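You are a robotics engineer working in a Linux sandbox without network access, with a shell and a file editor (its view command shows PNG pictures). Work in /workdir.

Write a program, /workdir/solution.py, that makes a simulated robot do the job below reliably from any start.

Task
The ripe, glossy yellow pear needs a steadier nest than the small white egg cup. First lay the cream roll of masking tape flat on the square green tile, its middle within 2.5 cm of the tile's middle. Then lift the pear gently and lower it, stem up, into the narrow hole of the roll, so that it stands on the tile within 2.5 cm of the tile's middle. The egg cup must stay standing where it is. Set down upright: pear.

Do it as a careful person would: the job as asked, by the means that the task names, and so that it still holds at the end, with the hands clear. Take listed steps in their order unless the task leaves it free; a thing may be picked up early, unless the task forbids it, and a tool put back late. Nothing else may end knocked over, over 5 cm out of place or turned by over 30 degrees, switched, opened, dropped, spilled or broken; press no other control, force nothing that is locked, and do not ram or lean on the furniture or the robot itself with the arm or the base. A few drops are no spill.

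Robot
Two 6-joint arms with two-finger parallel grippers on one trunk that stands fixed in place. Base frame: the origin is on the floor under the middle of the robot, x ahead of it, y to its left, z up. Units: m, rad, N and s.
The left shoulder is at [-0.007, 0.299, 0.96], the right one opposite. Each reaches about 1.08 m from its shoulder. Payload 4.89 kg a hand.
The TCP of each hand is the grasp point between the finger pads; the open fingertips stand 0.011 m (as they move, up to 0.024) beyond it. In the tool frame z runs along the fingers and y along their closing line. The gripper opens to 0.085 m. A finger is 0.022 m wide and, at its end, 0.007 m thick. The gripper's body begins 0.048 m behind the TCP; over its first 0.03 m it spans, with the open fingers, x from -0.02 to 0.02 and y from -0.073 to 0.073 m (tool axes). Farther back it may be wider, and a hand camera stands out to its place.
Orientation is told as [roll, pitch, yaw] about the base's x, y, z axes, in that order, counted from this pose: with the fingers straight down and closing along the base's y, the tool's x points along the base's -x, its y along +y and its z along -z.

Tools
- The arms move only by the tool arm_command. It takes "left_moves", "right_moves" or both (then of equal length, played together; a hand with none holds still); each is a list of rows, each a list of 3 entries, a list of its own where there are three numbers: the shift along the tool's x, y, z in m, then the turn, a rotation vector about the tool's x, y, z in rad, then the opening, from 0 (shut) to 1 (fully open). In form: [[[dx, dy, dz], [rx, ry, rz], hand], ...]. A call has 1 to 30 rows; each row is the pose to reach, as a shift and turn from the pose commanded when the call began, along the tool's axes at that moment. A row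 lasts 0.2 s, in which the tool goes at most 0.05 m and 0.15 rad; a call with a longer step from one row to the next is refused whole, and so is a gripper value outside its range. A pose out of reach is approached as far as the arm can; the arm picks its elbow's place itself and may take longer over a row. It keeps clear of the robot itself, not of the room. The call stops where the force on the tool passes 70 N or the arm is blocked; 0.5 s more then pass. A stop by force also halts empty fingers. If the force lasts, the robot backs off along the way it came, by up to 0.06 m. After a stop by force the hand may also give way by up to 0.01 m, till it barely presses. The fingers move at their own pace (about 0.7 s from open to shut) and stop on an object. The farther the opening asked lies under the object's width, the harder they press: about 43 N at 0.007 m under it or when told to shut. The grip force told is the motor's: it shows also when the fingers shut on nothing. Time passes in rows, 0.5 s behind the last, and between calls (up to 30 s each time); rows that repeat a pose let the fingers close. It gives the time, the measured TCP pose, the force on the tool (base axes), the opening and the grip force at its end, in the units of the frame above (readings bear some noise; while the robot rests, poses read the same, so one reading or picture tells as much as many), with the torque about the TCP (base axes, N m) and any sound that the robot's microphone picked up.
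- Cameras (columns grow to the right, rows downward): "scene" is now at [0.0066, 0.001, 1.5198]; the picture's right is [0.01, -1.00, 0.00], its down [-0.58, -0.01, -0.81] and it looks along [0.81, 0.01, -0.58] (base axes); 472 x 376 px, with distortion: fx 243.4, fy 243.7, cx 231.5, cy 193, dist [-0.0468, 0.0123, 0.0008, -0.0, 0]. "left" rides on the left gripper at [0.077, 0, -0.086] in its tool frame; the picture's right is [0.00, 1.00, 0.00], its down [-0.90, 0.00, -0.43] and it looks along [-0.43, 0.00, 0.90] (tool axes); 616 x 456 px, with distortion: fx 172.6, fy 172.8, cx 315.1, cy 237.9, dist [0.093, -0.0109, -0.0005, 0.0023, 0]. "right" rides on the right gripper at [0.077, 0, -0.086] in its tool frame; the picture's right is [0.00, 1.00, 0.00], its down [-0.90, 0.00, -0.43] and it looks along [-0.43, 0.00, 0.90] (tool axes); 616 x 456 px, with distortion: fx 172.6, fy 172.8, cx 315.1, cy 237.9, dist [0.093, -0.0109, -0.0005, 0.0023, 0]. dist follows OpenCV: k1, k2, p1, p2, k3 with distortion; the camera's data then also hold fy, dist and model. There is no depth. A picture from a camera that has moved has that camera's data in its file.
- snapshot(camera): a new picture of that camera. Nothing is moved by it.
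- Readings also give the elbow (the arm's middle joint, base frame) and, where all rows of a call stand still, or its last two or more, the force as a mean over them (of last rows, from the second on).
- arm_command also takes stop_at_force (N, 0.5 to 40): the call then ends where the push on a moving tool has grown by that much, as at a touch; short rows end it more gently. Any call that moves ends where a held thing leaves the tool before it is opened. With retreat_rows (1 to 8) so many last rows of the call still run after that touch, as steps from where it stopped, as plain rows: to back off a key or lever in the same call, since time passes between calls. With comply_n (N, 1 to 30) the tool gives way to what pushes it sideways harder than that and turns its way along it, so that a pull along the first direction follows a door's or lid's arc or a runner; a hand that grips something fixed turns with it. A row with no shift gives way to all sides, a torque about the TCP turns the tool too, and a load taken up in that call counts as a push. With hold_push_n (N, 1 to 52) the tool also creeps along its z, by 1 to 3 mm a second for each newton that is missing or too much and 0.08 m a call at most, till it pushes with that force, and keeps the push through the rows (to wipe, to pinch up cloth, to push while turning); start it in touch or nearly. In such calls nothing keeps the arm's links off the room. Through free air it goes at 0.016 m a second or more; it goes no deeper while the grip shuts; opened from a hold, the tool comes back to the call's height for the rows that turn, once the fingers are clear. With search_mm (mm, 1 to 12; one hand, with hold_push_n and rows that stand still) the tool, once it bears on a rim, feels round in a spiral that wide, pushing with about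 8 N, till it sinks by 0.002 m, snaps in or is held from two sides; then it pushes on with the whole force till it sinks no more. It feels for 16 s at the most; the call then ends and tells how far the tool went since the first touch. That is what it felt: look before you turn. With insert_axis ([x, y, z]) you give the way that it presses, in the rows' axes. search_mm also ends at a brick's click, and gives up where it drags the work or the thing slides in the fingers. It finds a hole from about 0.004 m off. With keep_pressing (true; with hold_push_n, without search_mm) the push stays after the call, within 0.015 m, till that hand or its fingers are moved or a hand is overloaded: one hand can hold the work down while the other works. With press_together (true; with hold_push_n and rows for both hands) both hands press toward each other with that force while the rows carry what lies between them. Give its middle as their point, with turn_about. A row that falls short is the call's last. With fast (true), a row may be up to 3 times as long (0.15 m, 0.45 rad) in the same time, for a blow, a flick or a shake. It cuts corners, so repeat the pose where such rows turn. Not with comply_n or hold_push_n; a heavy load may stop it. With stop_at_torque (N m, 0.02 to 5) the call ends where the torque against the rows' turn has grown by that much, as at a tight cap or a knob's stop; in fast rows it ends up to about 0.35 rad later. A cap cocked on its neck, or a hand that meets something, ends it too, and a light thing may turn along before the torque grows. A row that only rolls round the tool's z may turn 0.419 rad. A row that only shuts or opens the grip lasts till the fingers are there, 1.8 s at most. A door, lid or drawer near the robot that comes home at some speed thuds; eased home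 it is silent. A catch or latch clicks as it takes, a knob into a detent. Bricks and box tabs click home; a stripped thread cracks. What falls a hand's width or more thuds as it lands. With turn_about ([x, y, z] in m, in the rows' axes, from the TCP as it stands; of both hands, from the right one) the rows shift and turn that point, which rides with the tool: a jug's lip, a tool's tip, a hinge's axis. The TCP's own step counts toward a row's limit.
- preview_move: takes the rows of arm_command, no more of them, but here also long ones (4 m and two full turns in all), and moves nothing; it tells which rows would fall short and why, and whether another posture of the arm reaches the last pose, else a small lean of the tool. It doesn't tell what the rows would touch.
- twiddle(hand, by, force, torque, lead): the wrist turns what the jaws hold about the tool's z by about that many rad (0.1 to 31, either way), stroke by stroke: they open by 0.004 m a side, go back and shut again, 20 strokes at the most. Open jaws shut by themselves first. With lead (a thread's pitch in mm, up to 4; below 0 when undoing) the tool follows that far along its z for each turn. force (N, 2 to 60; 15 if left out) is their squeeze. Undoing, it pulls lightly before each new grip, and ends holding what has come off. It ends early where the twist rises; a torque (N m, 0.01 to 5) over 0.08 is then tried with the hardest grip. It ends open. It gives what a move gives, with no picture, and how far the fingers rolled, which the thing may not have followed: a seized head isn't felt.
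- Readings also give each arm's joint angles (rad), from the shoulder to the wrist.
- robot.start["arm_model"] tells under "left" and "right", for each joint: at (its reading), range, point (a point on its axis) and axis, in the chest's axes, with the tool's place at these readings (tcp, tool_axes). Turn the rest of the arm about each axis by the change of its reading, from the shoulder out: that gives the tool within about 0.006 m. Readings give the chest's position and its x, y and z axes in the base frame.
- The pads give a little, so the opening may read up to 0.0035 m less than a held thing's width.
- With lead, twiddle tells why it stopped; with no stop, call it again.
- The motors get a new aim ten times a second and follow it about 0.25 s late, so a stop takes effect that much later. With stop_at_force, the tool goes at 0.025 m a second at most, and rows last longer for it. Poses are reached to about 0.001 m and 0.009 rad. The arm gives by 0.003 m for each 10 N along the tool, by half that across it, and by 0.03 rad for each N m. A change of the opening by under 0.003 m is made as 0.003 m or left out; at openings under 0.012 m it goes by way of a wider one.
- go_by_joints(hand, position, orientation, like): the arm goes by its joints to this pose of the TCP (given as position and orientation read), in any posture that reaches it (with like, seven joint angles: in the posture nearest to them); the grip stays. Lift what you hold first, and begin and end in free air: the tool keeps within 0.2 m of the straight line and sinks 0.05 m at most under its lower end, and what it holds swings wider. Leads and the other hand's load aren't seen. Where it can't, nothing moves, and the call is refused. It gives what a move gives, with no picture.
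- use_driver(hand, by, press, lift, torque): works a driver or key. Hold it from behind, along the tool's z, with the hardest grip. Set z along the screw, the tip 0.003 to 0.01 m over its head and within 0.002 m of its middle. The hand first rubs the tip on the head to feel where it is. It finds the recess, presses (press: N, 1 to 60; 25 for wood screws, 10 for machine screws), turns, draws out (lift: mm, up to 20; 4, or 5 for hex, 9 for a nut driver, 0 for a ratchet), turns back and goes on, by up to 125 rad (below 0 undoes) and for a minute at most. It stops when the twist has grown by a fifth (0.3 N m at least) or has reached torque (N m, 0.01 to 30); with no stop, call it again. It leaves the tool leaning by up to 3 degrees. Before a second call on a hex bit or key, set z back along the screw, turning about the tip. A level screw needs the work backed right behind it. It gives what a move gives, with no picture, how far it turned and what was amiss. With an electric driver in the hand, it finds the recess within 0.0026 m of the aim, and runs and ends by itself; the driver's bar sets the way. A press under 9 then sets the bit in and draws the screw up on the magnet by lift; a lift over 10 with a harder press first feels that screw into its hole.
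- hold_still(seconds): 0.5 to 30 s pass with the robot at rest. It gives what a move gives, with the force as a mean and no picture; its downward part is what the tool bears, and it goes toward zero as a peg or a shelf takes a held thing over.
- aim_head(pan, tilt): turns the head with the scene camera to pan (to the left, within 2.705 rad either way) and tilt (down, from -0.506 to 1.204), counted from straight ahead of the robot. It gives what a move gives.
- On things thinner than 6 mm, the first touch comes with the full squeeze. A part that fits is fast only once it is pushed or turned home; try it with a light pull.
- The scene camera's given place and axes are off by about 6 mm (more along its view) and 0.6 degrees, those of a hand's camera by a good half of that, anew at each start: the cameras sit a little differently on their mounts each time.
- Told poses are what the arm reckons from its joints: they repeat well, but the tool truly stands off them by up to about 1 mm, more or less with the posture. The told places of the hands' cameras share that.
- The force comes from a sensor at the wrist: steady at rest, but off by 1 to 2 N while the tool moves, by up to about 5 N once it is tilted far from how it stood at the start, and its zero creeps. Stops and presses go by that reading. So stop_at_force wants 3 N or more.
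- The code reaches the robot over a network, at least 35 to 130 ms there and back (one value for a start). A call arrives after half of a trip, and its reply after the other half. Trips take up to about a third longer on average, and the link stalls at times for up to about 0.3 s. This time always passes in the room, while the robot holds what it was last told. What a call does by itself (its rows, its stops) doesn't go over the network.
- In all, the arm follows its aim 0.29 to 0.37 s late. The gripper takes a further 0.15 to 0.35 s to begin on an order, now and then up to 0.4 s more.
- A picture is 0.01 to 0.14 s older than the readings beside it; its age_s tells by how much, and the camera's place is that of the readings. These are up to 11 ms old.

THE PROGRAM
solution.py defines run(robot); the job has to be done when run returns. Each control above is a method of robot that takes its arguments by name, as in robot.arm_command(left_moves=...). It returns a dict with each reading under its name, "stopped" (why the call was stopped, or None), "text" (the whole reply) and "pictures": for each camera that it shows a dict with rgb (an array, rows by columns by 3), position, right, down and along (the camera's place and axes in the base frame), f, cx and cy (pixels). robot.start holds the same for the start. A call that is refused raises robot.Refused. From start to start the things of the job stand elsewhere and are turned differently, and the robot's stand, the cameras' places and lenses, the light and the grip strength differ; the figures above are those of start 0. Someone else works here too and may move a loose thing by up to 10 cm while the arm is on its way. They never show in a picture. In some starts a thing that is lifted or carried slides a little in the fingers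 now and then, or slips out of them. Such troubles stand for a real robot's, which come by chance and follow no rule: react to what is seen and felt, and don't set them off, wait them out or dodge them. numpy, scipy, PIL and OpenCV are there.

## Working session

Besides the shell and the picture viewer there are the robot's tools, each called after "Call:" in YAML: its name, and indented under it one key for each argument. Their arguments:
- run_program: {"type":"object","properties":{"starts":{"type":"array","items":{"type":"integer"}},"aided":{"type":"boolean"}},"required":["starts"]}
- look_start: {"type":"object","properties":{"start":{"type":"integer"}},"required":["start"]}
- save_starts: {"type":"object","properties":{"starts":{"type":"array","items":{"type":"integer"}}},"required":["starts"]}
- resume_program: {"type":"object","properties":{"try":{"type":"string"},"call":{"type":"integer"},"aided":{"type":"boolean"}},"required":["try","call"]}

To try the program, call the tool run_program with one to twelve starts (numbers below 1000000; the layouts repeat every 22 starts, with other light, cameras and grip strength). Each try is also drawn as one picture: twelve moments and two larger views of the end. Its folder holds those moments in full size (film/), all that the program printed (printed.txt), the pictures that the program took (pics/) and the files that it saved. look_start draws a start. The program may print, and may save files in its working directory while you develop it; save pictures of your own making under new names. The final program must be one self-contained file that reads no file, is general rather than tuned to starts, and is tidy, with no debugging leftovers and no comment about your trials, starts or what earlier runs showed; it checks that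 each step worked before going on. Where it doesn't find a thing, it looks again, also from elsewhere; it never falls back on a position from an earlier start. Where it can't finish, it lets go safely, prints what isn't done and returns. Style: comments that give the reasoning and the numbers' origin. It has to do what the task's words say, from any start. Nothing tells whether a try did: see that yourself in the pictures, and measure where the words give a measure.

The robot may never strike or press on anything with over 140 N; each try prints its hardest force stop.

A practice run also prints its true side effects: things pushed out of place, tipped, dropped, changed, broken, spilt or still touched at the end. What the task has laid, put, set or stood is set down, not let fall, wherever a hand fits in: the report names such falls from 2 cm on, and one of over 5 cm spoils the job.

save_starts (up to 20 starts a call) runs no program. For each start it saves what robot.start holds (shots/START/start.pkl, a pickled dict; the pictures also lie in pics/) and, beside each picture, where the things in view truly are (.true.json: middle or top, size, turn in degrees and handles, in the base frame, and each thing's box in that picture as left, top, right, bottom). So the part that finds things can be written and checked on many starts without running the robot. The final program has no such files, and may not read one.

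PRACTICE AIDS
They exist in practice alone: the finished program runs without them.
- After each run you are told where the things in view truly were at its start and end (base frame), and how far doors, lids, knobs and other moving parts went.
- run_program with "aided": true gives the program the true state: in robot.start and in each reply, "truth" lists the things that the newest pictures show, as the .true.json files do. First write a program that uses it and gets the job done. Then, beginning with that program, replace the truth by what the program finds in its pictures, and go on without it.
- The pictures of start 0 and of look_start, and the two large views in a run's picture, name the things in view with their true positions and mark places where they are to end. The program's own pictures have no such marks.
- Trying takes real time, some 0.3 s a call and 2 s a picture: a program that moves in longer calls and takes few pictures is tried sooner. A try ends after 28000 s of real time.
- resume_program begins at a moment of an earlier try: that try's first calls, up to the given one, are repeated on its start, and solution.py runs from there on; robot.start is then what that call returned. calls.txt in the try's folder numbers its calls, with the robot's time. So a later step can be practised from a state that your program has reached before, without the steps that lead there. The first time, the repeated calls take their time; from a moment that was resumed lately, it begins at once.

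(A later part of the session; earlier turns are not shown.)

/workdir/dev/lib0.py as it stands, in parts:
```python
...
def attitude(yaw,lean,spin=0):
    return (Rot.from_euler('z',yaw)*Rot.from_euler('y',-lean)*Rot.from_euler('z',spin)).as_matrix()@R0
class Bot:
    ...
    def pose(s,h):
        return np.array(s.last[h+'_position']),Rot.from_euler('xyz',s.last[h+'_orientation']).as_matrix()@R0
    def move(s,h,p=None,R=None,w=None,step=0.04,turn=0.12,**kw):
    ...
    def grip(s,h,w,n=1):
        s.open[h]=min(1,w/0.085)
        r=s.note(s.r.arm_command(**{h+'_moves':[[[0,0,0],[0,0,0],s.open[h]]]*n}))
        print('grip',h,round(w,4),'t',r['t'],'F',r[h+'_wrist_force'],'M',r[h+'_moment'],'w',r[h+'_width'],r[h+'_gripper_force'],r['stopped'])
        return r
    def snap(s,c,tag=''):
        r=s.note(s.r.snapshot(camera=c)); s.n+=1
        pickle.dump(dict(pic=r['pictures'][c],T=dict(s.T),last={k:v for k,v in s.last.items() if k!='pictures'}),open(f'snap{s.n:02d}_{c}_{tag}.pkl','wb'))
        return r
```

```bash
cd /workdir; ls runs/003_start0 runs/003_start0/*/; cut -c1-300 runs/003_start0/printed.txt | head -30; cat runs/003_start0/calls.txt | cut -c1-120 | head -5
cat > dev/mont.py <<'E'
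import sys,cv2,numpy as np
# usage: mont.py out cols files...
out,cols,*fs=sys.argv[1:]; cols=int(cols)
ims=[cv2.imread(f) for f in fs]; H=max(i.shape[0] for i in ims); W=max(i.shape[1] for i in ims)
M=np.zeros(((len(ims)+cols-1)//cols*H,cols*W,3),np.uint8)
for k,i in enumerate(ims):
    cv2.putText(i,fs[k][-28:],(3,12),0,0.45,(0,0,255))
    M[k//cols*H:k//cols*H+i.shape[0],k%cols*W:k%cols*W+i.shape[1]]=i
cv2.imwrite(out,M)
E
python3 dev/mont.py dev/a.jpg 3 runs/003_start0/pics/*.png
```

```text
runs/003_start0:
calls.txt
film
film.png
pics
printed.txt
snap01_left_.pkl
snap02_left_.pkl
snap03_left_.pkl
snap04_right_.pkl
snap05_right_.pkl
snap06_right_.pkl
snap07_right_.pkl
snap08_scene_.pkl
solution.py

runs/003_start0/film/:
00_0s.png
01_0s.png
02_6s.png
03_6s.png
04_6s.png
05_11s.png
06_11s.png
07_13s.png
08_13s.png
09_13s.png
10_13s.png
11_13s.png

runs/003_start0/pics/:
000_left.json
000_left.png
000_right.json
000_right.png
000_scene.json
000_scene.png
002_left.json
002_left.png
004_left.json
004_left.png
007_left.json
007_left.png
009_right.json
009_right.png
011_right.json
011_right.png
013_right.json
013_right.png
016_right.json
016_right.png
017_scene.json
017_scene.png
[{'name': 'masking tape roll', 'centre': [0.696, 0.225, 0.947], 'size': [0.104, 0.099, 0.05], 'yaw': 0.0, 'tilt': 2, 'foot_top_z': [0.92, 0.974]}, {'name': 'wall tile', 'centre': [0.698, -0.194, 0.924], 'size': [0.1, 0.1, 0.008], 'yaw': 167.0, 'tilt': 0, 'foot_top_z': [0.92, 0.928]}, {'name': 'pear'
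move left [0.716 0.225 1.067] -> [0.716, 0.2252, 1.0671] [-0.002, 0.002, 0.0] F [-0.7, -0.2, -0.6] w 0.0852 0.0 None []
t: 2.9
left_position: [0.716, 0.2252, 1.0671]
left_orientation: [-0.002, 0.002, 0.0]
left_wrist_force: [-0.7, -0.2, -0.6]
left_moment: [0.04, -0.09, 0.02]
left_width: 0.0852
left_gripper_force: 0.0
left_joint angles: [0.091, 0.44, 0.0, 1.222, 1.66, 1.569, 0.091]
left_elbow: [0.2401, 0.3971, 1.3452]
right_position: [0.4862, -0.2789, 1.2288]
right_orientation: [0.0, -0.002, 0.002]
right_wrist_force: [0.7, -0.2, -0.4]
right_moment: [0.02, 0.09, 0.0]
right_width: 0.0852
right_gripper_force: 0.0
right_joint angles: [0.017, -0.126, 0.0, 1.468, 1.342, 1.571, 0.014]
right_elbow: [0.006, -0.4139, 1.3821]
left joints allow a turn about the tool's z of: [3.142, -2.967]
chest position: [0.0001, 0.0001, 0.9599]
chest axes: [[1.0, 0.0, 0.0], [0.0, 1.0, 0.0001], [0.0, -0.0001, 1.0]]
head pan, tilt: [0.012, 0.618]
dict_keys(['stopped', 'text', 't', 'left_position', 'left_orientation', 'left_wrist_force', 'left_moment', 'left_width', 'left_gripper_force', 'left_joint angles', 'left_elbow', 'right_position', 'right_orientation', 'right_wrist_force', 'right_moment', 'right_width', 'right_gripper_force', 'right_j
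taken dict_keys(['stopped', 'text', 'taken', 'truth', 'pictures'])
move left [0.746 0.225 1.007] -> [0.7459, 0.2245, 1.0075] [0.0, 0.0, 0.0] F [-0.8, -0.1, 0.2] w 0.0852 0.2 None []
move left [0.666 0.225 1.027] -> [0.6658, 0.2251, 1.0269] [0.002, -0.502, 0.0] F [-1.4, -2.8, -1.0] w 0.0852 0.0 None []
move right [ 0.736 -0.199  1.168] -> [0.7362, -0.1991, 1.1679] [-0.002, -0.295, 0.0] F [0.0, -0.3, 0.1] w 0.0852 0.0 None []
move right [ 0.746 -0.199  1.108] -> [0.746, -0.1987, 1.1086] [0.0, -0.754, 0.0] F [0.4, 0.3, 1.1] w 0.0852 0.0 None []
move right [ 0.751 -0.199  1.058] -> [0.7515, -0.1994, 1.057] [0.0, -0.754, 0.0] F [0.6, 0.7, 0.4] w 0.0852 0.0 None []
1 2.9 s arm_command
2 3.0 s snapshot
3 4.1 s arm_command
4 4.2 s snapshot
5 5.9 s arm_command
```

View /workdir/dev/a.jpg

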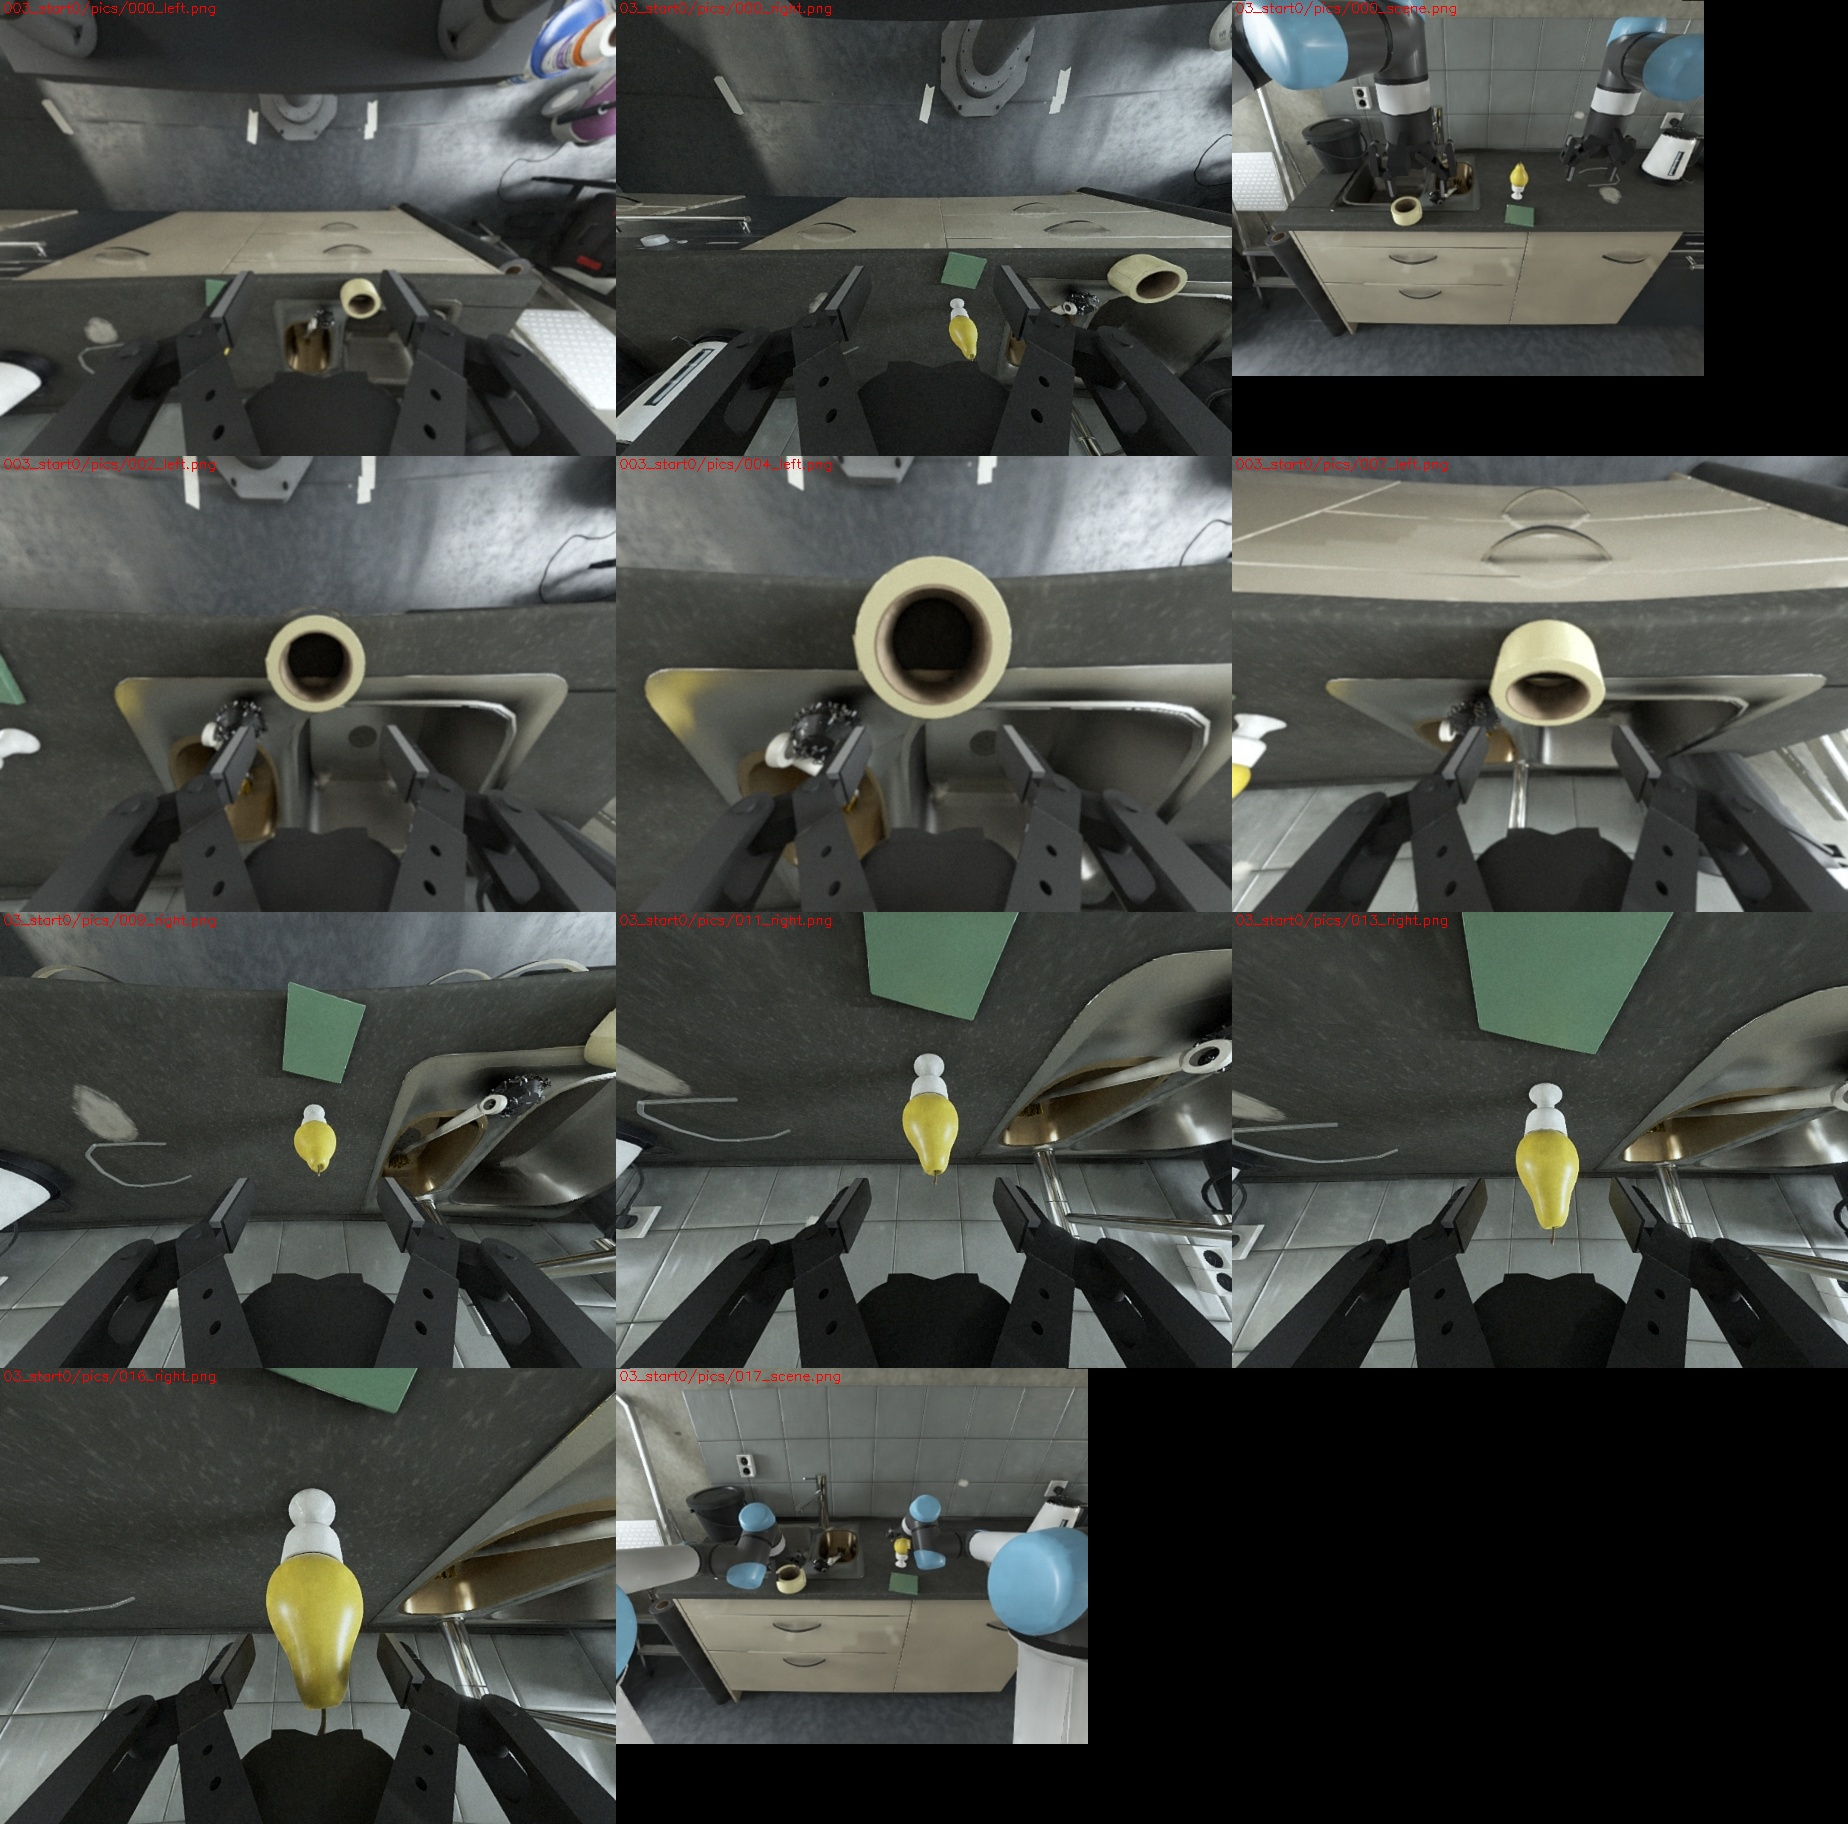

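```bash
cd /workdir; cat > dev/cam.py <<'E'
import numpy as np,cv2,pickle
def K(p): return np.array([[p['f'],0,p['cx']],[0,p.get('fy',p['f']),p['cy']],[0,0,1.]])
def A(p): return np.array([p['right'],p['down'],p['along']])
def rays(p,uv):
    n=cv2.undistortPointsIter(np.asarray(uv,float).reshape(-1,1,2),K(p),np.array(p['dist'],float),None,None,(3,30,1e-6)).reshape(-1,2)
    d=np.c_[n,np.ones(len(n))]@A(p); return d/np.linalg.norm(d,axis=1)[:,None]
def proj(p,X):
    c=(np.asarray(X,float).reshape(-1,3)-p['position'])@A(p).T
    return cv2.projectPoints(c,np.zeros(3),np.zeros(3),K(p),np.array(p['dist'],float))[0].reshape(-1,2)
def plane(p,o,u,v,n,s):
    g=(np.arange(n)-n/2)*s
    X=np.array(o)+g[None,:,None]*np.array(u)+g[:,None,None]*np.array(v)
    m=proj(p,X).reshape(n,n,2).astype(np.float32)
    return cv2.remap(p['rgb'],m[...,0],m[...,1],cv2.INTER_CUBIC)
E
cd dev; python3 - <<'E'
from cam import *
L=lambda n:pickle.load(open('../runs/003_start0/'+n,'rb'))['pic']
ims=[plane(L('snap01_left_.pkl'),[.696,.225,.972],[0,-1,0],[-1,0,0],560,.00025),plane(L('snap02_left_.pkl'),[.696,.225,.972],[0,-1,0],[-1,0,0],560,.00025),
plane(L('snap06_right_.pkl'),[.816,-.199,1.028],[0,-1,0],[0,0,-1],560,.00025),plane(L('snap07_right_.pkl'),[.816,-.199,1.028],[0,-1,0],[0,0,-1],560,.00025)]
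for i in ims:
    i[::40,::2]=(255,0,0); i[::2,::40]=(255,0,0); i[280]=(0,255,255); i[:,280]=(0,255,255)
cv2.imwrite('a.jpg',np.vstack([np.hstack(ims[:2]),np.hstack(ims[2:])])[...,::-1])
E
```

```text
(no output)
```

View /workdir/dev/a.jpg

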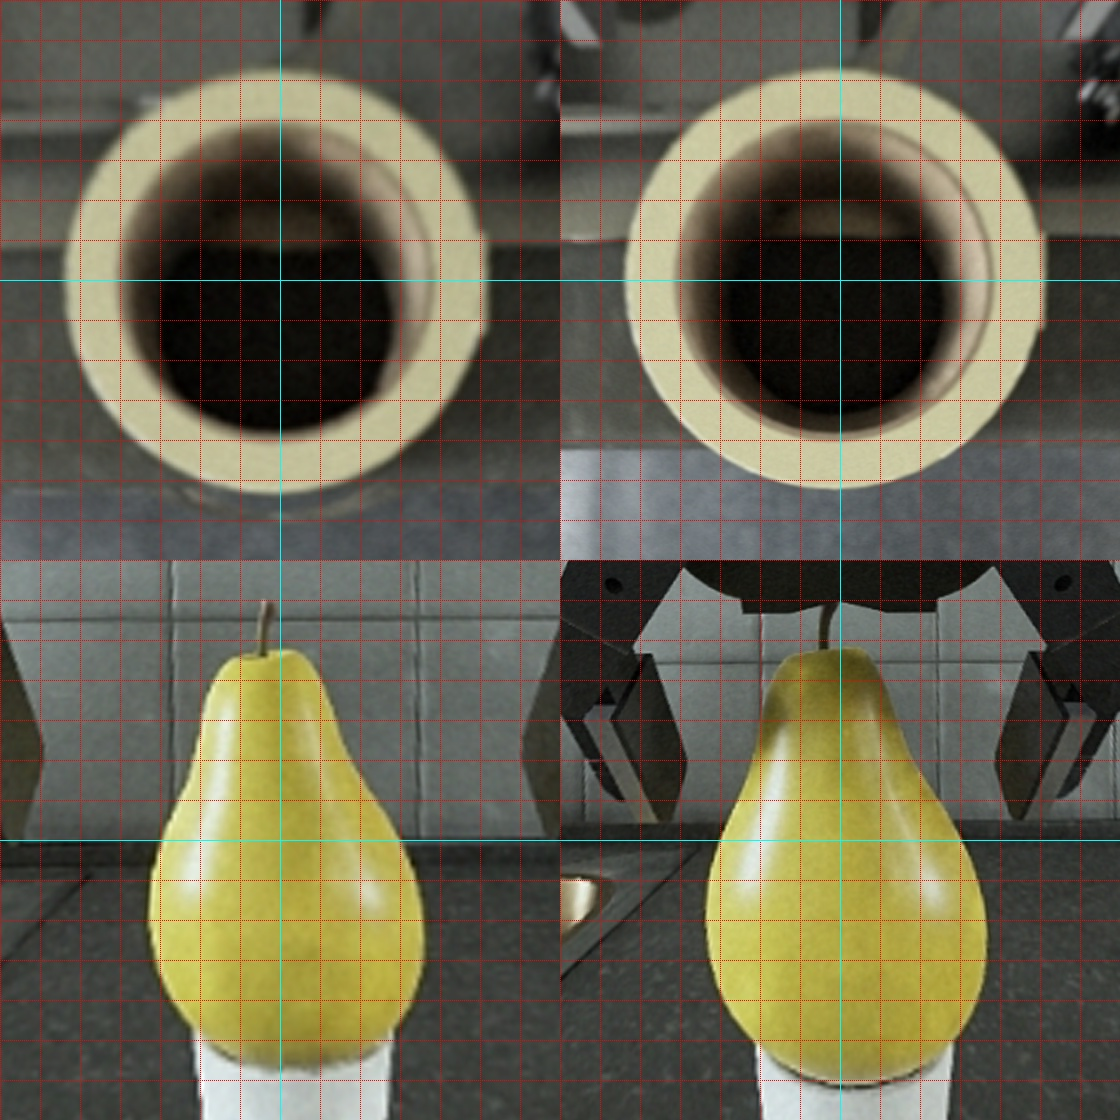

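```bash
cd /workdir; cat dev/lib0.py > solution.py; cat >> solution.py <<'E'
Z=np.array([0,0,1.])
def run(robot):
    b=Bot(robot)
    C=lambda n:np.array(b.T[n]['centre'])
    def show(*ns):
        for n in ns: print('    ',n,b.T[n]['centre'],b.T[n]['yaw'],b.T[n]['tilt'])
    RO='masking tape roll'
    lean=0.55
    R=attitude(0,lean)
    b.move('left',C(RO)+R[:,1]*0.045+Z*0.09,R,w=0.045); b.snap('left'); show(RO)
    b.move('left',C(RO)+R[:,1]*0.045+Z*0.07,R); b.snap('left'); show(RO)
    g=C(RO)+R[:,1]*0.045+Z*0.013
    b.move('left',g,R,step=0.015); b.snap('left'); show(RO)
    b.grip('left',0.0); b.snap('left'); show(RO)
    b.move('left',g+Z*0.065,R,step=0.015); b.grip('left',0,3); b.snap('left'); show(RO,'wall tile')
    t=C('wall tile'); R2=attitude(-0.7,lean)
    g2=t+R2[:,1]*0.045; g2[2]=g[2]
    b.move('left',g2+Z*0.065,R2,step=0.03); b.snap('left'); show(RO,'wall tile')
    t=C('wall tile'); g2=t+R2[:,1]*0.045; g2[2]=g[2]
    b.move('left',g2+Z*0.02,R2,step=0.02)
    b.move('left',g2-Z*0.005,R2,step=0.003,stop_at_force=4); b.snap('left'); show(RO,'wall tile')
    b.grip('left',0.04); b.move('left',g2+Z*0.08,R2,step=0.02); b.snap('left'); show(RO,'wall tile')
    b.move('left',[0.55,0.25,1.15],attitude(0,0.3))
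    p=C('pear'); yaw=np.arctan2(p[1]+0.42,p[0]-0.06)-0.13
    R=attitude(yaw,0.7); f=np.array([np.cos(yaw),np.sin(yaw),0])
    b.move('right',p-f*0.065+Z*0.06,R,w=0.07); b.snap('right'); show('pear','egg cup')
    p=C('pear'); c=C('egg cup'); ax=p-c-Z*0.03; ax/=np.linalg.norm(ax)
    g=p+ax*0.033
    b.move('right',g-f*0.06,R,step=0.02)
    b.move('right',g,R,step=0.015); b.snap('right')
    for w in np.arange(0.051,0.02,-0.003):
        r=b.grip('right',w)
        if r['right_gripper_force']>15: break
    b.snap('right'); show('pear','egg cup')
    b.move('right',g+Z*0.025,R,step=0.005); b.grip('right',w,3); b.snap('right'); show('pear','egg cup')
    t=C(RO); g2=t.copy(); g2[2]=g[2]+0.025
    b.move('right',g2,R,step=0.02); b.snap('right'); show('pear',RO)
    g2[:2]+=(C(RO)-C('pear'))[:2]
    b.move('right',g2,R,step=0.02); b.snap('right'); show('pear',RO)
    b.move('right',g2-Z*0.09,R,step=0.004,stop_at_force=4); b.snap('right'); show('pear',RO)
    b.grip('right',0.07); b.snap('right'); show('pear',RO)
    b.move('right',b.pose('right')[0]-R[:,2]*0.1,R,step=0.015); robot.hold_still(seconds=2); b.snap('right'); show('pear',RO)
E
```

```text
(no output)
```

Call:
run_program:
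  starts: [0,1]
  aided: true

```text
start 0: the program ran to its end; ended at 51 s after 44 calls; force stops 0; side effects: none; picture: runs/004_start0/film.png
truly, at the start (base frame, m): masking tape roll middle [0.696, 0.225, 0.947], turned 0.0 degrees; wall tile middle [0.698, -0.194, 0.924], turned 167.0 degrees; pear middle [0.816, -0.199, 1.028], turned -46.0 degrees; egg cup middle [0.82, -0.203, 0.951], turned -47.0 degrees
truly, at the end (base frame, m): masking tape roll middle [0.705, -0.193, 0.953], turned -37.0 degrees; wall tile middle [0.698, -0.194, 0.924], turned 167.0 degrees; pear middle [0.707, -0.194, 0.977], turned -46.0 degrees; egg cup middle [0.82, -0.202, 0.951], turned -46.0 degrees; steel scourer middle [0.784, 0.12, 0.942]
truly, parts that move: tap spout turns from -45 (shut) to 50 (open) degrees: 0 at the start, 0 to 0 on the way, 0 at the end; upper sink drawer slides from 0 (shut) to 380 (open) mm: 0 at the start, 0 to 0 on the way, 0 at the end
504, 1.1501] [-0.004, -0.3, -0.005] F [-0.9, -1.0, -0.8] w 0.0404 0.1 None []
move right [ 0.7518 -0.209   1.088 ] -> [0.752, -0.2083, 1.0882] [-0.003, -0.694, 0.157] F [1.0, 0.4, 0.1] w 0.0704 0.0 None []
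     pear [0.816, -0.199, 1.028] -46.0 7
     egg cup [0.82, -0.203, 0.951] -47.0 0
move right [ 0.7539 -0.2054  1.0608] -> [0.7533, -0.2058, 1.0604] [-0.004, -0.707, 0.159] F [0.3, 0.7, 0.9] w 0.0704 0.0 None []
move right [ 0.8132 -0.1962  1.0608] -> [0.8138, -0.1972, 1.0603] [0.009, -0.697, 0.15] F [-0.4, 0.2, 0.9] w 0.0704 0.1 None []
grip right 0.051 t 29.8 F [-0.3, 0.2, 0.8] M [-0.05, 0.07, -0.02] w 0.0512 0.0 None
grip right 0.048 t 31.4 F [0.4, -0.3, 0.7] M [-0.08, 0.05, -0.02] w 0.0484 0.9 None
grip right 0.045 t 33.0 F [-0.3, -0.2, 1.2] M [-0.11, 0.04, -0.05] w 0.0464 7.0 None
grip right 0.042 t 34.3 F [-0.1, -0.4, 0.5] M [-0.04, 0.11, -0.01] w 0.0452 16.2 None
     pear [0.816, -0.197, 1.028] -46.0 7
     egg cup [0.82, -0.202, 0.951] -47.0 0
move right [ 0.8132 -0.1962  1.0858] -> [0.8138, -0.1967, 1.0859] [0.005, -0.696, 0.152] F [0.5, 0.6, -1.2] w 0.0444 11.5 None []
grip right 0.042 t 37.4 F [0.4, 0.8, -1.1] M [-0.11, 0.13, -0.08] w 0.0444 12.0 None
     pear [0.817, -0.197, 1.051] -46.0 4
     egg cup [0.82, -0.202, 0.951] -46.0 0
move right [ 0.704  -0.192   1.0858] -> [0.7039, -0.1917, 1.0843] [-0.007, -0.708, 0.15] F [0.2, 0.5, -1.6] w 0.0444 12.1 None []
     pear [0.708, -0.192, 1.05] -47.0 5
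     masking tape roll [0.704, -0.192, 0.953] -37.0 0
move right [ 0.7    -0.192   1.0858] -> [0.6996, -0.1913, 1.0861] [0.007, -0.698, 0.154] F [0.7, -0.1, -1.1] w 0.0444 11.6 None []
     pear [0.703, -0.192, 1.051] -46.0 4
     masking tape roll [0.704, -0.192, 0.953] -37.0 0
move right [ 0.7    -0.192   0.9958] -> [0.701, -0.1923, 1.0122] [-0.004, -0.698, 0.161] F [0.8, 0.5, 0.6] w 0.0444 11.2 stopped in row 21 (right hand): the force on the tool changed by as much as was asked; the commanded pose now lies on the row's line, as far along as the tool got []
     pear [0.704, -0.193, 0.977] -46.0 4
     masking tape roll [0.704, -0.192, 0.953] -37.0 0
grip right 0.07 t 46.6 F [0.3, 0.4, 0.8] M [-0.07, 0.13, -0.03] w 0.0708 0.1 None
     pear [0.707, -0.194, 0.977] -46.0 0
     masking tape roll [0.705, -0.193, 0.953] -37.0 0
move right [ 0.6364 -0.2021  1.0887] -> [0.6365, -0.2022, 1.0886] [-0.004, -0.7, 0.151] F [0.9, 0.4, 1.2] w 0.0708 0.1 None []
     pear [0.707, -0.194, 0.977] -46.0 0
     masking tape roll [0.705, -0.193, 0.953] -37.0 0

start 1: the program ran to its end; ended at 57 s after 44 calls; force stops 0; side effects: none; picture: runs/004_start1/film.png
truly, at the start (base frame, m): masking tape roll middle [0.646, 0.225, 0.947], turned 0.0 degrees; wall tile middle [0.812, -0.168, 0.924], turned 111.0 degrees; pear middle [1.028, -0.194, 1.028], turned 11.0 degrees; egg cup middle [1.033, -0.193, 0.951], turned 11.0 degrees
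truly, at the end (base frame, m): masking tape roll middle [0.818, -0.166, 0.953], turned -38.0 degrees; wall tile middle [0.812, -0.168, 0.924], turned 111.0 degrees; pear middle [1.028, -0.194, 1.028], turned 10.0 degrees; egg cup middle [1.033, -0.193, 0.951], turned 10.0 degrees; steel scourer middle [0.734, 0.12, 0.942]
truly, parts that move: tap spout turns from -45 (shut) to 50 (open) degrees: 0 at the start, 0 to 0 on the way, 0 at the end; upper sink drawer slides from 0 (shut) to 380 (open) mm: 0 at the start, 0 to 0 on the way, 0 at the end; tap lever turns from 0 (shut) to 28 (open) degrees: -0 at the start, -0 to -0 on the way, -0 at the end
0
     wall tile [0.812, -0.168, 0.924] 111.0 0
move left [0.55 0.25 1.15] -> [0.5479, 0.249, 1.1504] [-0.002, -0.302, 0.004] F [1.4, -0.8, -1.0] w 0.04 0.0 None []
move right [ 0.9633 -0.2004  1.088 ] -> [0.9633, -0.2003, 1.0878] [0.004, -0.7, 0.1] F [0.3, -0.1, 0.8] w 0.0701 0.2 None []
     pear [1.028, -0.194, 1.028] 11.0 7
     egg cup [1.033, -0.193, 0.951] 11.0 0
move right [ 0.9648 -0.2006  1.0608] -> [0.9652, -0.2008, 1.0619] [0.002, -0.704, 0.099] F [1.1, -0.1, 0.3] w 0.0701 0.0 None []
move right [ 1.0245 -0.1947  1.0608] -> [1.0246, -0.1955, 1.06] [-0.007, -0.695, 0.098] F [0.6, -0.7, 0.0] w 0.0701 0.0 None []
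grip right 0.051 t 31.8 F [1.1, -0.4, 0.0] M [0.02, 0.14, 0.04] w 0.0512 0.0 None
grip right 0.048 t 33.4 F [0.9, 0.7, 1.2] M [0.02, 0.16, 0.0] w 0.0484 0.2 None
grip right 0.045 t 34.9 F [1.0, 0.4, 1.2] M [-0.02, 0.12, -0.01] w 0.0468 6.2 None
grip right 0.042 t 36.2 F [1.2, 0.2, 3.1] M [0.01, 0.12, -0.01] w 0.0456 15.3 None
     pear [1.028, -0.195, 1.028] 11.0 6
     egg cup [1.033, -0.193, 0.951] 11.0 0
move right [ 1.0245 -0.1947  1.0858] -> [1.024, -0.1949, 1.0747] [-0.005, -0.696, 0.096] F [1.0, 0.3, 0.1] w 0.0404 0.1 stopped in row 4 (right hand): the held thing left the tool; the commanded pose is now the measured one []
grip right 0.042 t 38.8 F [1.2, 0.1, 0.1] M [-0.04, 0.17, -0.04] w 0.0404 0.0 None
     pear [1.028, -0.194, 1.028] 10.0 8
     egg cup [1.033, -0.193, 0.951] 10.0 0
move right [ 0.818  -0.166   1.0858] -> [0.8181, -0.1668, 1.0859] [-0.003, -0.702, 0.105] F [1.0, 0.2, 0.3] w 0.0404 0.1 None []
     pear [1.028, -0.194, 1.028] 10.0 8
     masking tape roll [0.818, -0.166, 0.953] -38.0 0
move right [ 0.608  -0.138   1.0858] -> [0.6075, -0.1368, 1.086] [-0.002, -0.698, 0.096] F [0.4, -0.2, 0.0] w 0.0404 0.1 None []
     pear [1.028, -0.194, 1.028] 10.0 8
     masking tape roll [0.818, -0.166, 0.953] -38.0 0
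move right [ 0.608  -0.138   0.9958] -> [0.6086, -0.1373, 0.9962] [0.007, -0.698, 0.096] F [1.1, 0.2, 0.4] w 0.0404 0.1 None []
     pear [1.028, -0.194, 1.028] 10.0 8
     masking tape roll [0.818, -0.166, 0.953] -38.0 0
grip right 0.07 t 51.7 F [1.1, 0.2, 0.2] M [-0.06, 0.16, -0.03] w 0.0703 0.1 None
     pear [1.028, -0.194, 1.028] 10.0 8
     masking tape roll [0.818, -0.166, 0.953] -38.0 0
move right [ 0.5445 -0.1437  1.0727] -> [0.5441, -0.1443, 1.0726] [-0.003, -0.7, 0.103] F [1.2, -0.3, 0.1] w 0.0703 0.2 None []
     pear [1.028, -0.194, 1.028] 10.0 8
     masking tape roll [0.818, -0.166, 0.953] -38.0 0
```

View /workdir/runs/004_start0/film.png

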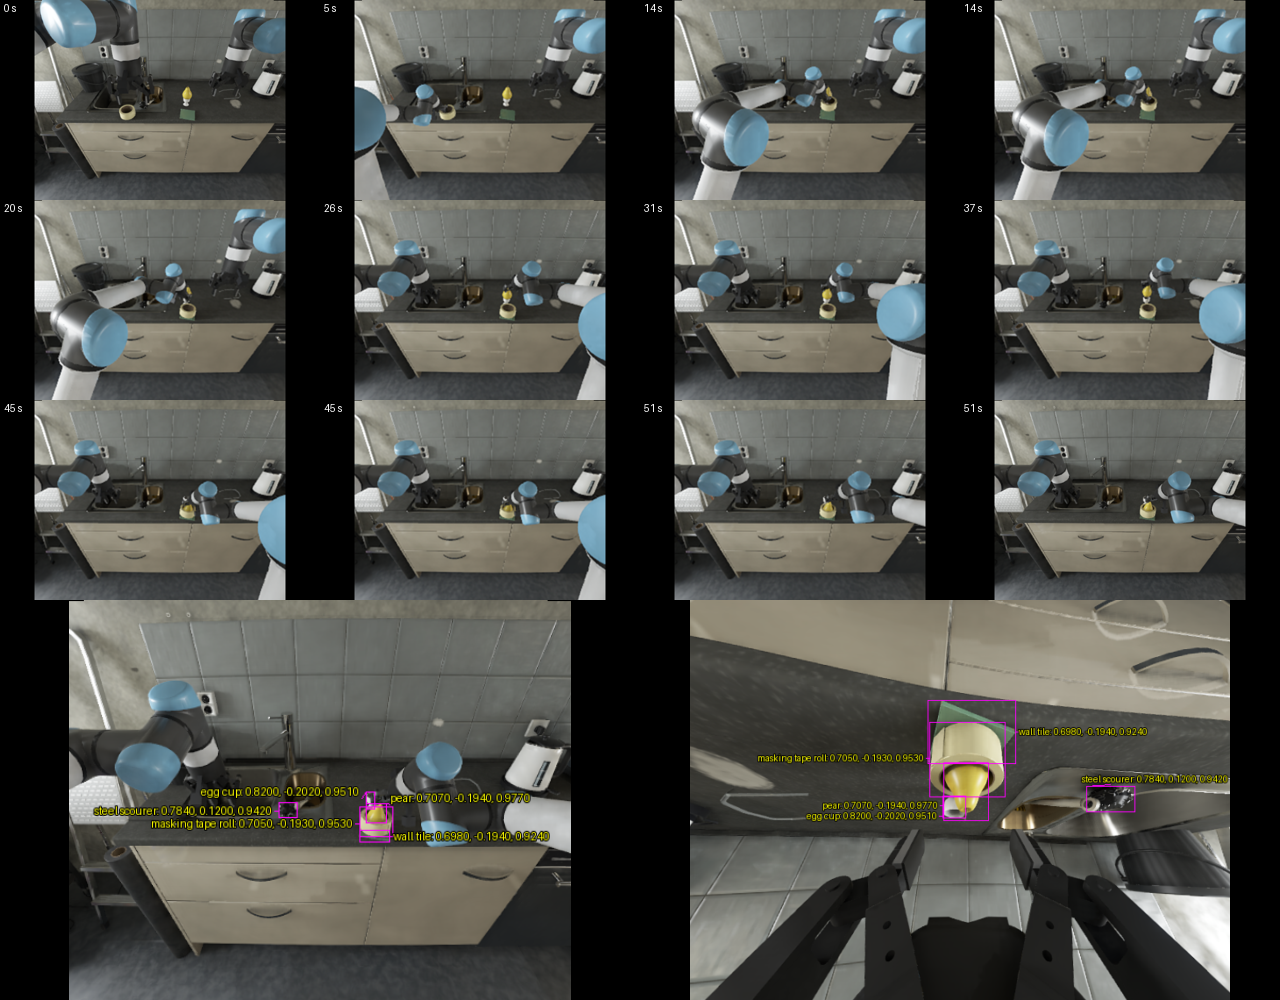

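```bash
cd /workdir; head -28 runs/004_start0/printed.txt | cut -c1-200; grep -a "grip left" runs/004_start1/printed.txt
cat >> dev/lib0.py <<'E'
import builtins
def print(*a):
    with open('log.txt','a') as f: builtins.print(*a,file=f)
E
cat dev/lib0.py > solution.py; cat >> solution.py <<'E'
Z=np.array([0,0,1.])
def run(robot):
    b=Bot(robot)
    C=lambda n:np.array(b.T[n]['centre'])
    def show(*ns):
        for n in ns: print('    ',n,b.T[n]['centre'],b.T[n]['yaw'],b.T[n]['tilt'])
    p=C('pear'); yaw=np.arctan2(p[1]+0.42,p[0]-0.06)-0.13
    R=attitude(yaw,0.7); f=np.array([np.cos(yaw),np.sin(yaw),0])
    b.move('right',p-f*0.065+Z*0.08,R,w=0.07); b.snap('right'); show('pear','egg cup')
    p=C('pear'); c=C('egg cup'); ax=p-c-Z*0.03; ax/=np.linalg.norm(ax)
    w0=0.033
    for h in [0.058,0.053,0.048,0.043,0.038,0.033,0.028,0.023,0.018]:
        g=p+ax*h
        b.move('right',g,R,step=0.015,w=w0+0.006)
        for w in np.arange(w0+0.003,0.015,-0.0031):
            r=b.grip('right',w)
            if r['right_gripper_force']>3: break
        print('HEIGHT',h,r['right_position'][2]-p[2],w,r['right_width'],r['right_gripper_force'])
        w0=r['right_width']+0.003
        b.grip('right',w0+0.006)
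E
```

```text
move left [0.696 0.27  1.037] -> [0.6958, 0.2703, 1.0371] [0.0, -0.548, -0.003] F [-2.0, -3.1, -0.9] w 0.0452 0.1 None []
     masking tape roll [0.696, 0.225, 0.947] 0.0 2
move left [0.696 0.27  1.017] -> [0.6963, 0.2691, 1.0169] [0.0, -0.55, 0.005] F [-1.9, -3.0, 0.2] w 0.0452 0.1 None []
     masking tape roll [0.696, 0.225, 0.947] 0.0 2
move left [0.696 0.27  0.96 ] -> [0.6963, 0.2703, 0.9604] [0.0, -0.55, -0.003] F [-1.2, -2.5, -0.7] w 0.0452 0.0 None []
     masking tape roll [0.696, 0.225, 0.947] 0.0 2
grip left 0.0 t 7.1 F [-2.0, -2.7, 2.1] M [0.25, -0.07, 0.26] w 0.0176 42.6 None
     masking tape roll [0.699, 0.229, 0.948] 3.0 3
move left [0.696 0.27  1.025] -> [0.6959, 0.2705, 1.0232] [0.001, -0.553, -0.003] F [-1.5, -2.9, -3.0] w 0.0172 43.7 None []
grip left 0 t 10.2 F [-1.7, -2.8, -3.2] M [0.36, -0.34, 0.27] w 0.0172 42.5 None
     masking tape roll [0.699, 0.23, 1.01] 3.0 4
     wall tile [0.698, -0.194, 0.924] 167.0 0
move left [ 0.727  -0.1596  1.025 ] -> [0.7286, -0.1606, 1.0257] [0.004, -0.56, -0.695] F [-1.7, -1.1, -1.8] w 0.0172 42.5 None []
     masking tape roll [0.705, -0.194, 1.012] -37.0 4
     wall tile [0.698, -0.194, 0.924] 167.0 0
move left [ 0.727  -0.1596  0.98  ] -> [0.7268, -0.1585, 0.9805] [-0.007, -0.546, -0.702] F [-2.3, -1.7, -1.2] w 0.0172 43.1 None []
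move left [ 0.727  -0.1596  0.955 ] -> [0.7274, -0.1591, 0.9696] [-0.005, -0.545, -0.701] F [-1.9, -2.3, 0.7] w 0.0172 42.4 stopped in row 6 (left hand): the force on the tool changed by as much as wa
     masking tape roll [0.703, -0.192, 0.956] -38.0 4
     wall tile [0.698, -0.194, 0.924] 167.0 0
grip left 0.04 t 18.6 F [-2.3, -1.6, -0.3] M [0.13, -0.3, 0.25] w 0.0404 0.0 None
move left [ 0.727  -0.1596  1.04  ] -> [0.7266, -0.1595, 1.0405] [0.0, -0.548, -0.699] F [-2.0, -2.0, -0.8] w 0.0404 0.0 None []
     masking tape roll [0.704, -0.192, 0.953] -37.0 0
     wall tile [0.698, -0.194, 0.924] 167.0 0
move left [0.55 0.25 1.15] -> [0.551, 0.2504, 1.1501] [-0.004, -0.3, -0.005] F [-0.9, -1.0, -0.8] w 0.0404 0.1 None []
move right [ 0.7518 -0.209   1.088 ] -> [0.752, -0.2083, 1.0882] [-0.003, -0.694, 0.157] F [1.0, 0.4, 0.1] w 0.0704 0.0 None []
     pear [0.816, -0.199, 1.028] -46.0 7
     egg cup [0.82, -0.203, 0.951] -47.0 0
move right [ 0.7539 -0.2054  1.0608] -> [0.7533, -0.2058, 1.0604] [-0.004, -0.707, 0.159] F [0.3, 0.7, 0.9] w 0.0704 0.0 None []
grip left 0.0 t 6.9 F [2.4, -2.1, 0.8] M [0.19, 0.34, 0.18] w 0.0175 31.5 None
grip left 0 t 10.2 F [1.7, -1.7, -1.7] M [0.24, 0.21, 0.15] w 0.0175 32.2 None
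grip left 0.04 t 18.8 F [1.7, 0.5, 1.0] M [-0.05, 0.28, -0.11] w 0.04 0.0 None
```

Call:
run_program:
  starts: [0,1]
  aided: true

```text
start 0: the program ran to its end; ended at 70 s after 50 calls; force stops 0; side effects: egg cup tipped; pear on the floor; egg cup was pushed out of place; picture: runs/005_start0/film.png
truly, at the start (base frame, m): masking tape roll middle [0.696, 0.225, 0.947], turned 0.0 degrees; wall tile middle [0.698, -0.194, 0.924], turned 167.0 degrees; pear middle [0.816, -0.199, 1.028], turned -46.0 degrees; egg cup middle [0.82, -0.203, 0.951], turned -47.0 degrees
truly, at the end (base frame, m): masking tape roll middle [0.696, 0.225, 0.947], turned 0.0 degrees; wall tile middle [0.697, -0.194, 0.924], turned 167.0 degrees; pear middle [0.495, 0.11, 0.028], turned 171.0 degrees; egg cup middle [0.772, -0.184, 0.947], turned -66.0 degrees; steel scourer middle [0.784, 0.12, 0.942]; dish brush middle [0.923, 0.065, 0.894], turned -9.0 degrees

start 1: the program ran to its end; ended at 66 s after 49 calls; force stops 0; side effects: egg cup tipped; egg cup was pushed out of place; picture: runs/005_start1/film.png
truly, at the start (base frame, m): masking tape roll middle [0.646, 0.225, 0.947], turned 0.0 degrees; wall tile middle [0.812, -0.168, 0.924], turned 111.0 degrees; pear middle [1.028, -0.194, 1.028], turned 11.0 degrees; egg cup middle [1.033, -0.193, 0.951], turned 11.0 degrees
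truly, at the end (base frame, m): masking tape roll middle [0.646, 0.225, 0.947], turned 0.0 degrees; wall tile middle [0.809, -0.168, 0.924], turned 110.0 degrees; pear middle [0.873, -0.144, 0.949], turned 102.0 degrees; egg cup middle [0.978, -0.192, 0.943], turned 72.0 degrees; dish brush middle [0.873, 0.065, 0.894], turned -9.0 degrees; tap spout middle [1.05, 0.158, 1.115], turned to 0.0 degrees (shut -45.0, open 50.0); tap lever middle [1.099, 0.145, 1.174], turned to -0.0 degrees (shut 0.0, open 28.0); steel scourer middle [0.734, 0.12, 0.942]
truly, parts that move: tap spout turns from -45 (shut) to 50 (open) degrees: 0 at the start, 0 to 0 on the way, 0 at the end; tap lever turns from 0 (shut) to 28 (open) degrees: -0 at the start, -0 to -0 on the way, -0 at the end
```

```bash
cd /workdir; ls runs; grep HEIGHT runs/005_start*/log.txt
```

```text
003_start0
004_start0
004_start1
005_start0
005_start1
runs/005_start0/log.txt:HEIGHT 0.058 0.057399999999999896 0.017400000000000013 0.0164 0.1
runs/005_start0/log.txt:HEIGHT 0.053 0.052200000000000024 0.016200000000000003 0.0168 0.0
runs/005_start0/log.txt:HEIGHT 0.048 0.04800000000000004 0.0166 0.016 0.3
runs/005_start0/log.txt:HEIGHT 0.043 0.04269999999999996 0.0158 0.0152 0.0
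runs/005_start0/log.txt:HEIGHT 0.038 0.03820000000000001 0.015000000000000003 0.0144 0.0
runs/005_start0/log.txt:HEIGHT 0.033 0.03289999999999993 0.0173 0.018 0.0
runs/005_start0/log.txt:HEIGHT 0.028 0.028899999999999926 0.0178 0.0168 0.4
runs/005_start0/log.txt:HEIGHT 0.023 0.022599999999999953 0.0166 0.0168 0.1
runs/005_start0/log.txt:HEIGHT 0.018 0.018100000000000005 0.0166 0.0168 0.0
runs/005_start1/log.txt:HEIGHT 0.058 0.059699999999999864 0.017400000000000013 0.0163 0.4
runs/005_start1/log.txt:HEIGHT 0.053 0.05469999999999997 0.0161 0.0156 1.1
runs/005_start1/log.txt:HEIGHT 0.048 0.04719999999999991 0.0154 0.0144 0.4
runs/005_start1/log.txt:HEIGHT 0.043 0.04289999999999994 0.0173 0.0168 0.1
runs/005_start1/log.txt:HEIGHT 0.038 0.03810000000000002 0.0166 0.0161 0.4
runs/005_start1/log.txt:HEIGHT 0.033 0.03259999999999996 0.0159 0.0149 0.7
runs/005_start1/log.txt:HEIGHT 0.028 0.027800000000000047 0.0178 0.018 0.0
runs/005_start1/log.txt:HEIGHT 0.023 0.022399999999999975 0.0178 0.018 0.2
runs/005_start1/log.txt:HEIGHT 0.018 0.018000000000000016 0.0178 0.018 0.0
```

```bash
cd /workdir; head -24 runs/005_start0/log.txt | cut -c1-150; python3 - <<'E'
from PIL import Image
im=Image.open('runs/005_start0/film.png').crop((0,0,1280,400)); im.save('dev/a.png')
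E
```

```text
move right [ 0.7518 -0.209   1.108 ] -> [0.7516, -0.2087, 1.1087] [0.002, -0.696, 0.158] F [0.9, 1.0, 0.8] w 0.0704 0.0 None []
     pear [0.816, -0.199, 1.028] -46.0 7
     egg cup [0.82, -0.203, 0.951] -47.0 0
move right [ 0.8111 -0.1941  1.0856] -> [0.8111, -0.1943, 1.0854] [0.0, -0.703, 0.149] F [0.2, 0.8, 1.1] w 0.0392 0.1 None []
grip right 0.036 t 5.7 F [0.4, 0.7, 0.8] M [-0.1, 0.14, -0.06] w 0.0364 0.1 None
grip right 0.0329 t 7.2 F [0.0, 0.5, 1.0] M [-0.08, 0.1, -0.04] w 0.0332 0.1 None
grip right 0.0298 t 8.8 F [1.0, 0.3, 1.0] M [-0.09, 0.14, -0.04] w 0.0304 0.3 None
grip right 0.0267 t 10.3 F [0.7, 0.6, 1.3] M [-0.02, 0.16, 0.0] w 0.0264 0.8 None
grip right 0.0236 t 11.9 F [0.8, 0.5, 0.7] M [-0.07, 0.16, -0.04] w 0.0224 0.2 None
grip right 0.0205 t 13.4 F [0.8, 0.7, 0.7] M [-0.05, 0.13, -0.03] w 0.0196 0.2 None
grip right 0.0174 t 15.0 F [1.3, 0.6, 0.3] M [-0.08, 0.18, -0.06] w 0.0164 0.1 None
HEIGHT 0.058 0.057399999999999896 0.017400000000000013 0.0164 0.1
grip right 0.0254 t 16.3 F [0.8, 0.5, 0.6] M [-0.08, 0.17, -0.05] w 0.0256 0.0 None
move right [ 0.8115 -0.1945  1.0806] -> [0.8121, -0.1943, 1.08] [0.0, -0.703, 0.157] F [0.2, 0.6, 1.0] w 0.0256 0.0 None []
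grip right 0.0224 t 18.8 F [0.0, 0.8, 1.4] M [-0.07, 0.11, -0.06] w 0.0224 0.6 None
grip right 0.0193 t 20.4 F [0.1, 0.9, 1.7] M [-0.08, 0.14, -0.07] w 0.0196 0.5 None
grip right 0.0162 t 21.9 F [0.3, 0.4, 1.5] M [-0.03, 0.14, -0.03] w 0.0168 0.0 None
HEIGHT 0.053 0.052200000000000024 0.016200000000000003 0.0168 0.0
grip right 0.0258 t 23.2 F [0.0, 0.5, 1.3] M [-0.08, 0.13, -0.07] w 0.0256 0.0 None
move right [ 0.8119 -0.1949  1.0757] -> [0.8122, -0.1949, 1.0762] [0.003, -0.696, 0.155] F [0.3, 0.3, 0.7] w 0.0256 0.1 None []
grip right 0.0228 t 25.7 F [0.4, 0.7, 1.5] M [-0.05, 0.03, -0.04] w 0.0228 0.4 None
grip right 0.0197 t 27.5 F [1.1, 0.7, 2.8] M [-0.06, 0.25, -0.02] w 0.02 0.3 None
grip right 0.0166 t 29.0 F [0.0, 0.8, 2.5] M [-0.05, 0.05, -0.04] w 0.016 0.3 None
HEIGHT 0.048 0.04800000000000004 0.0166 0.016 0.3
```

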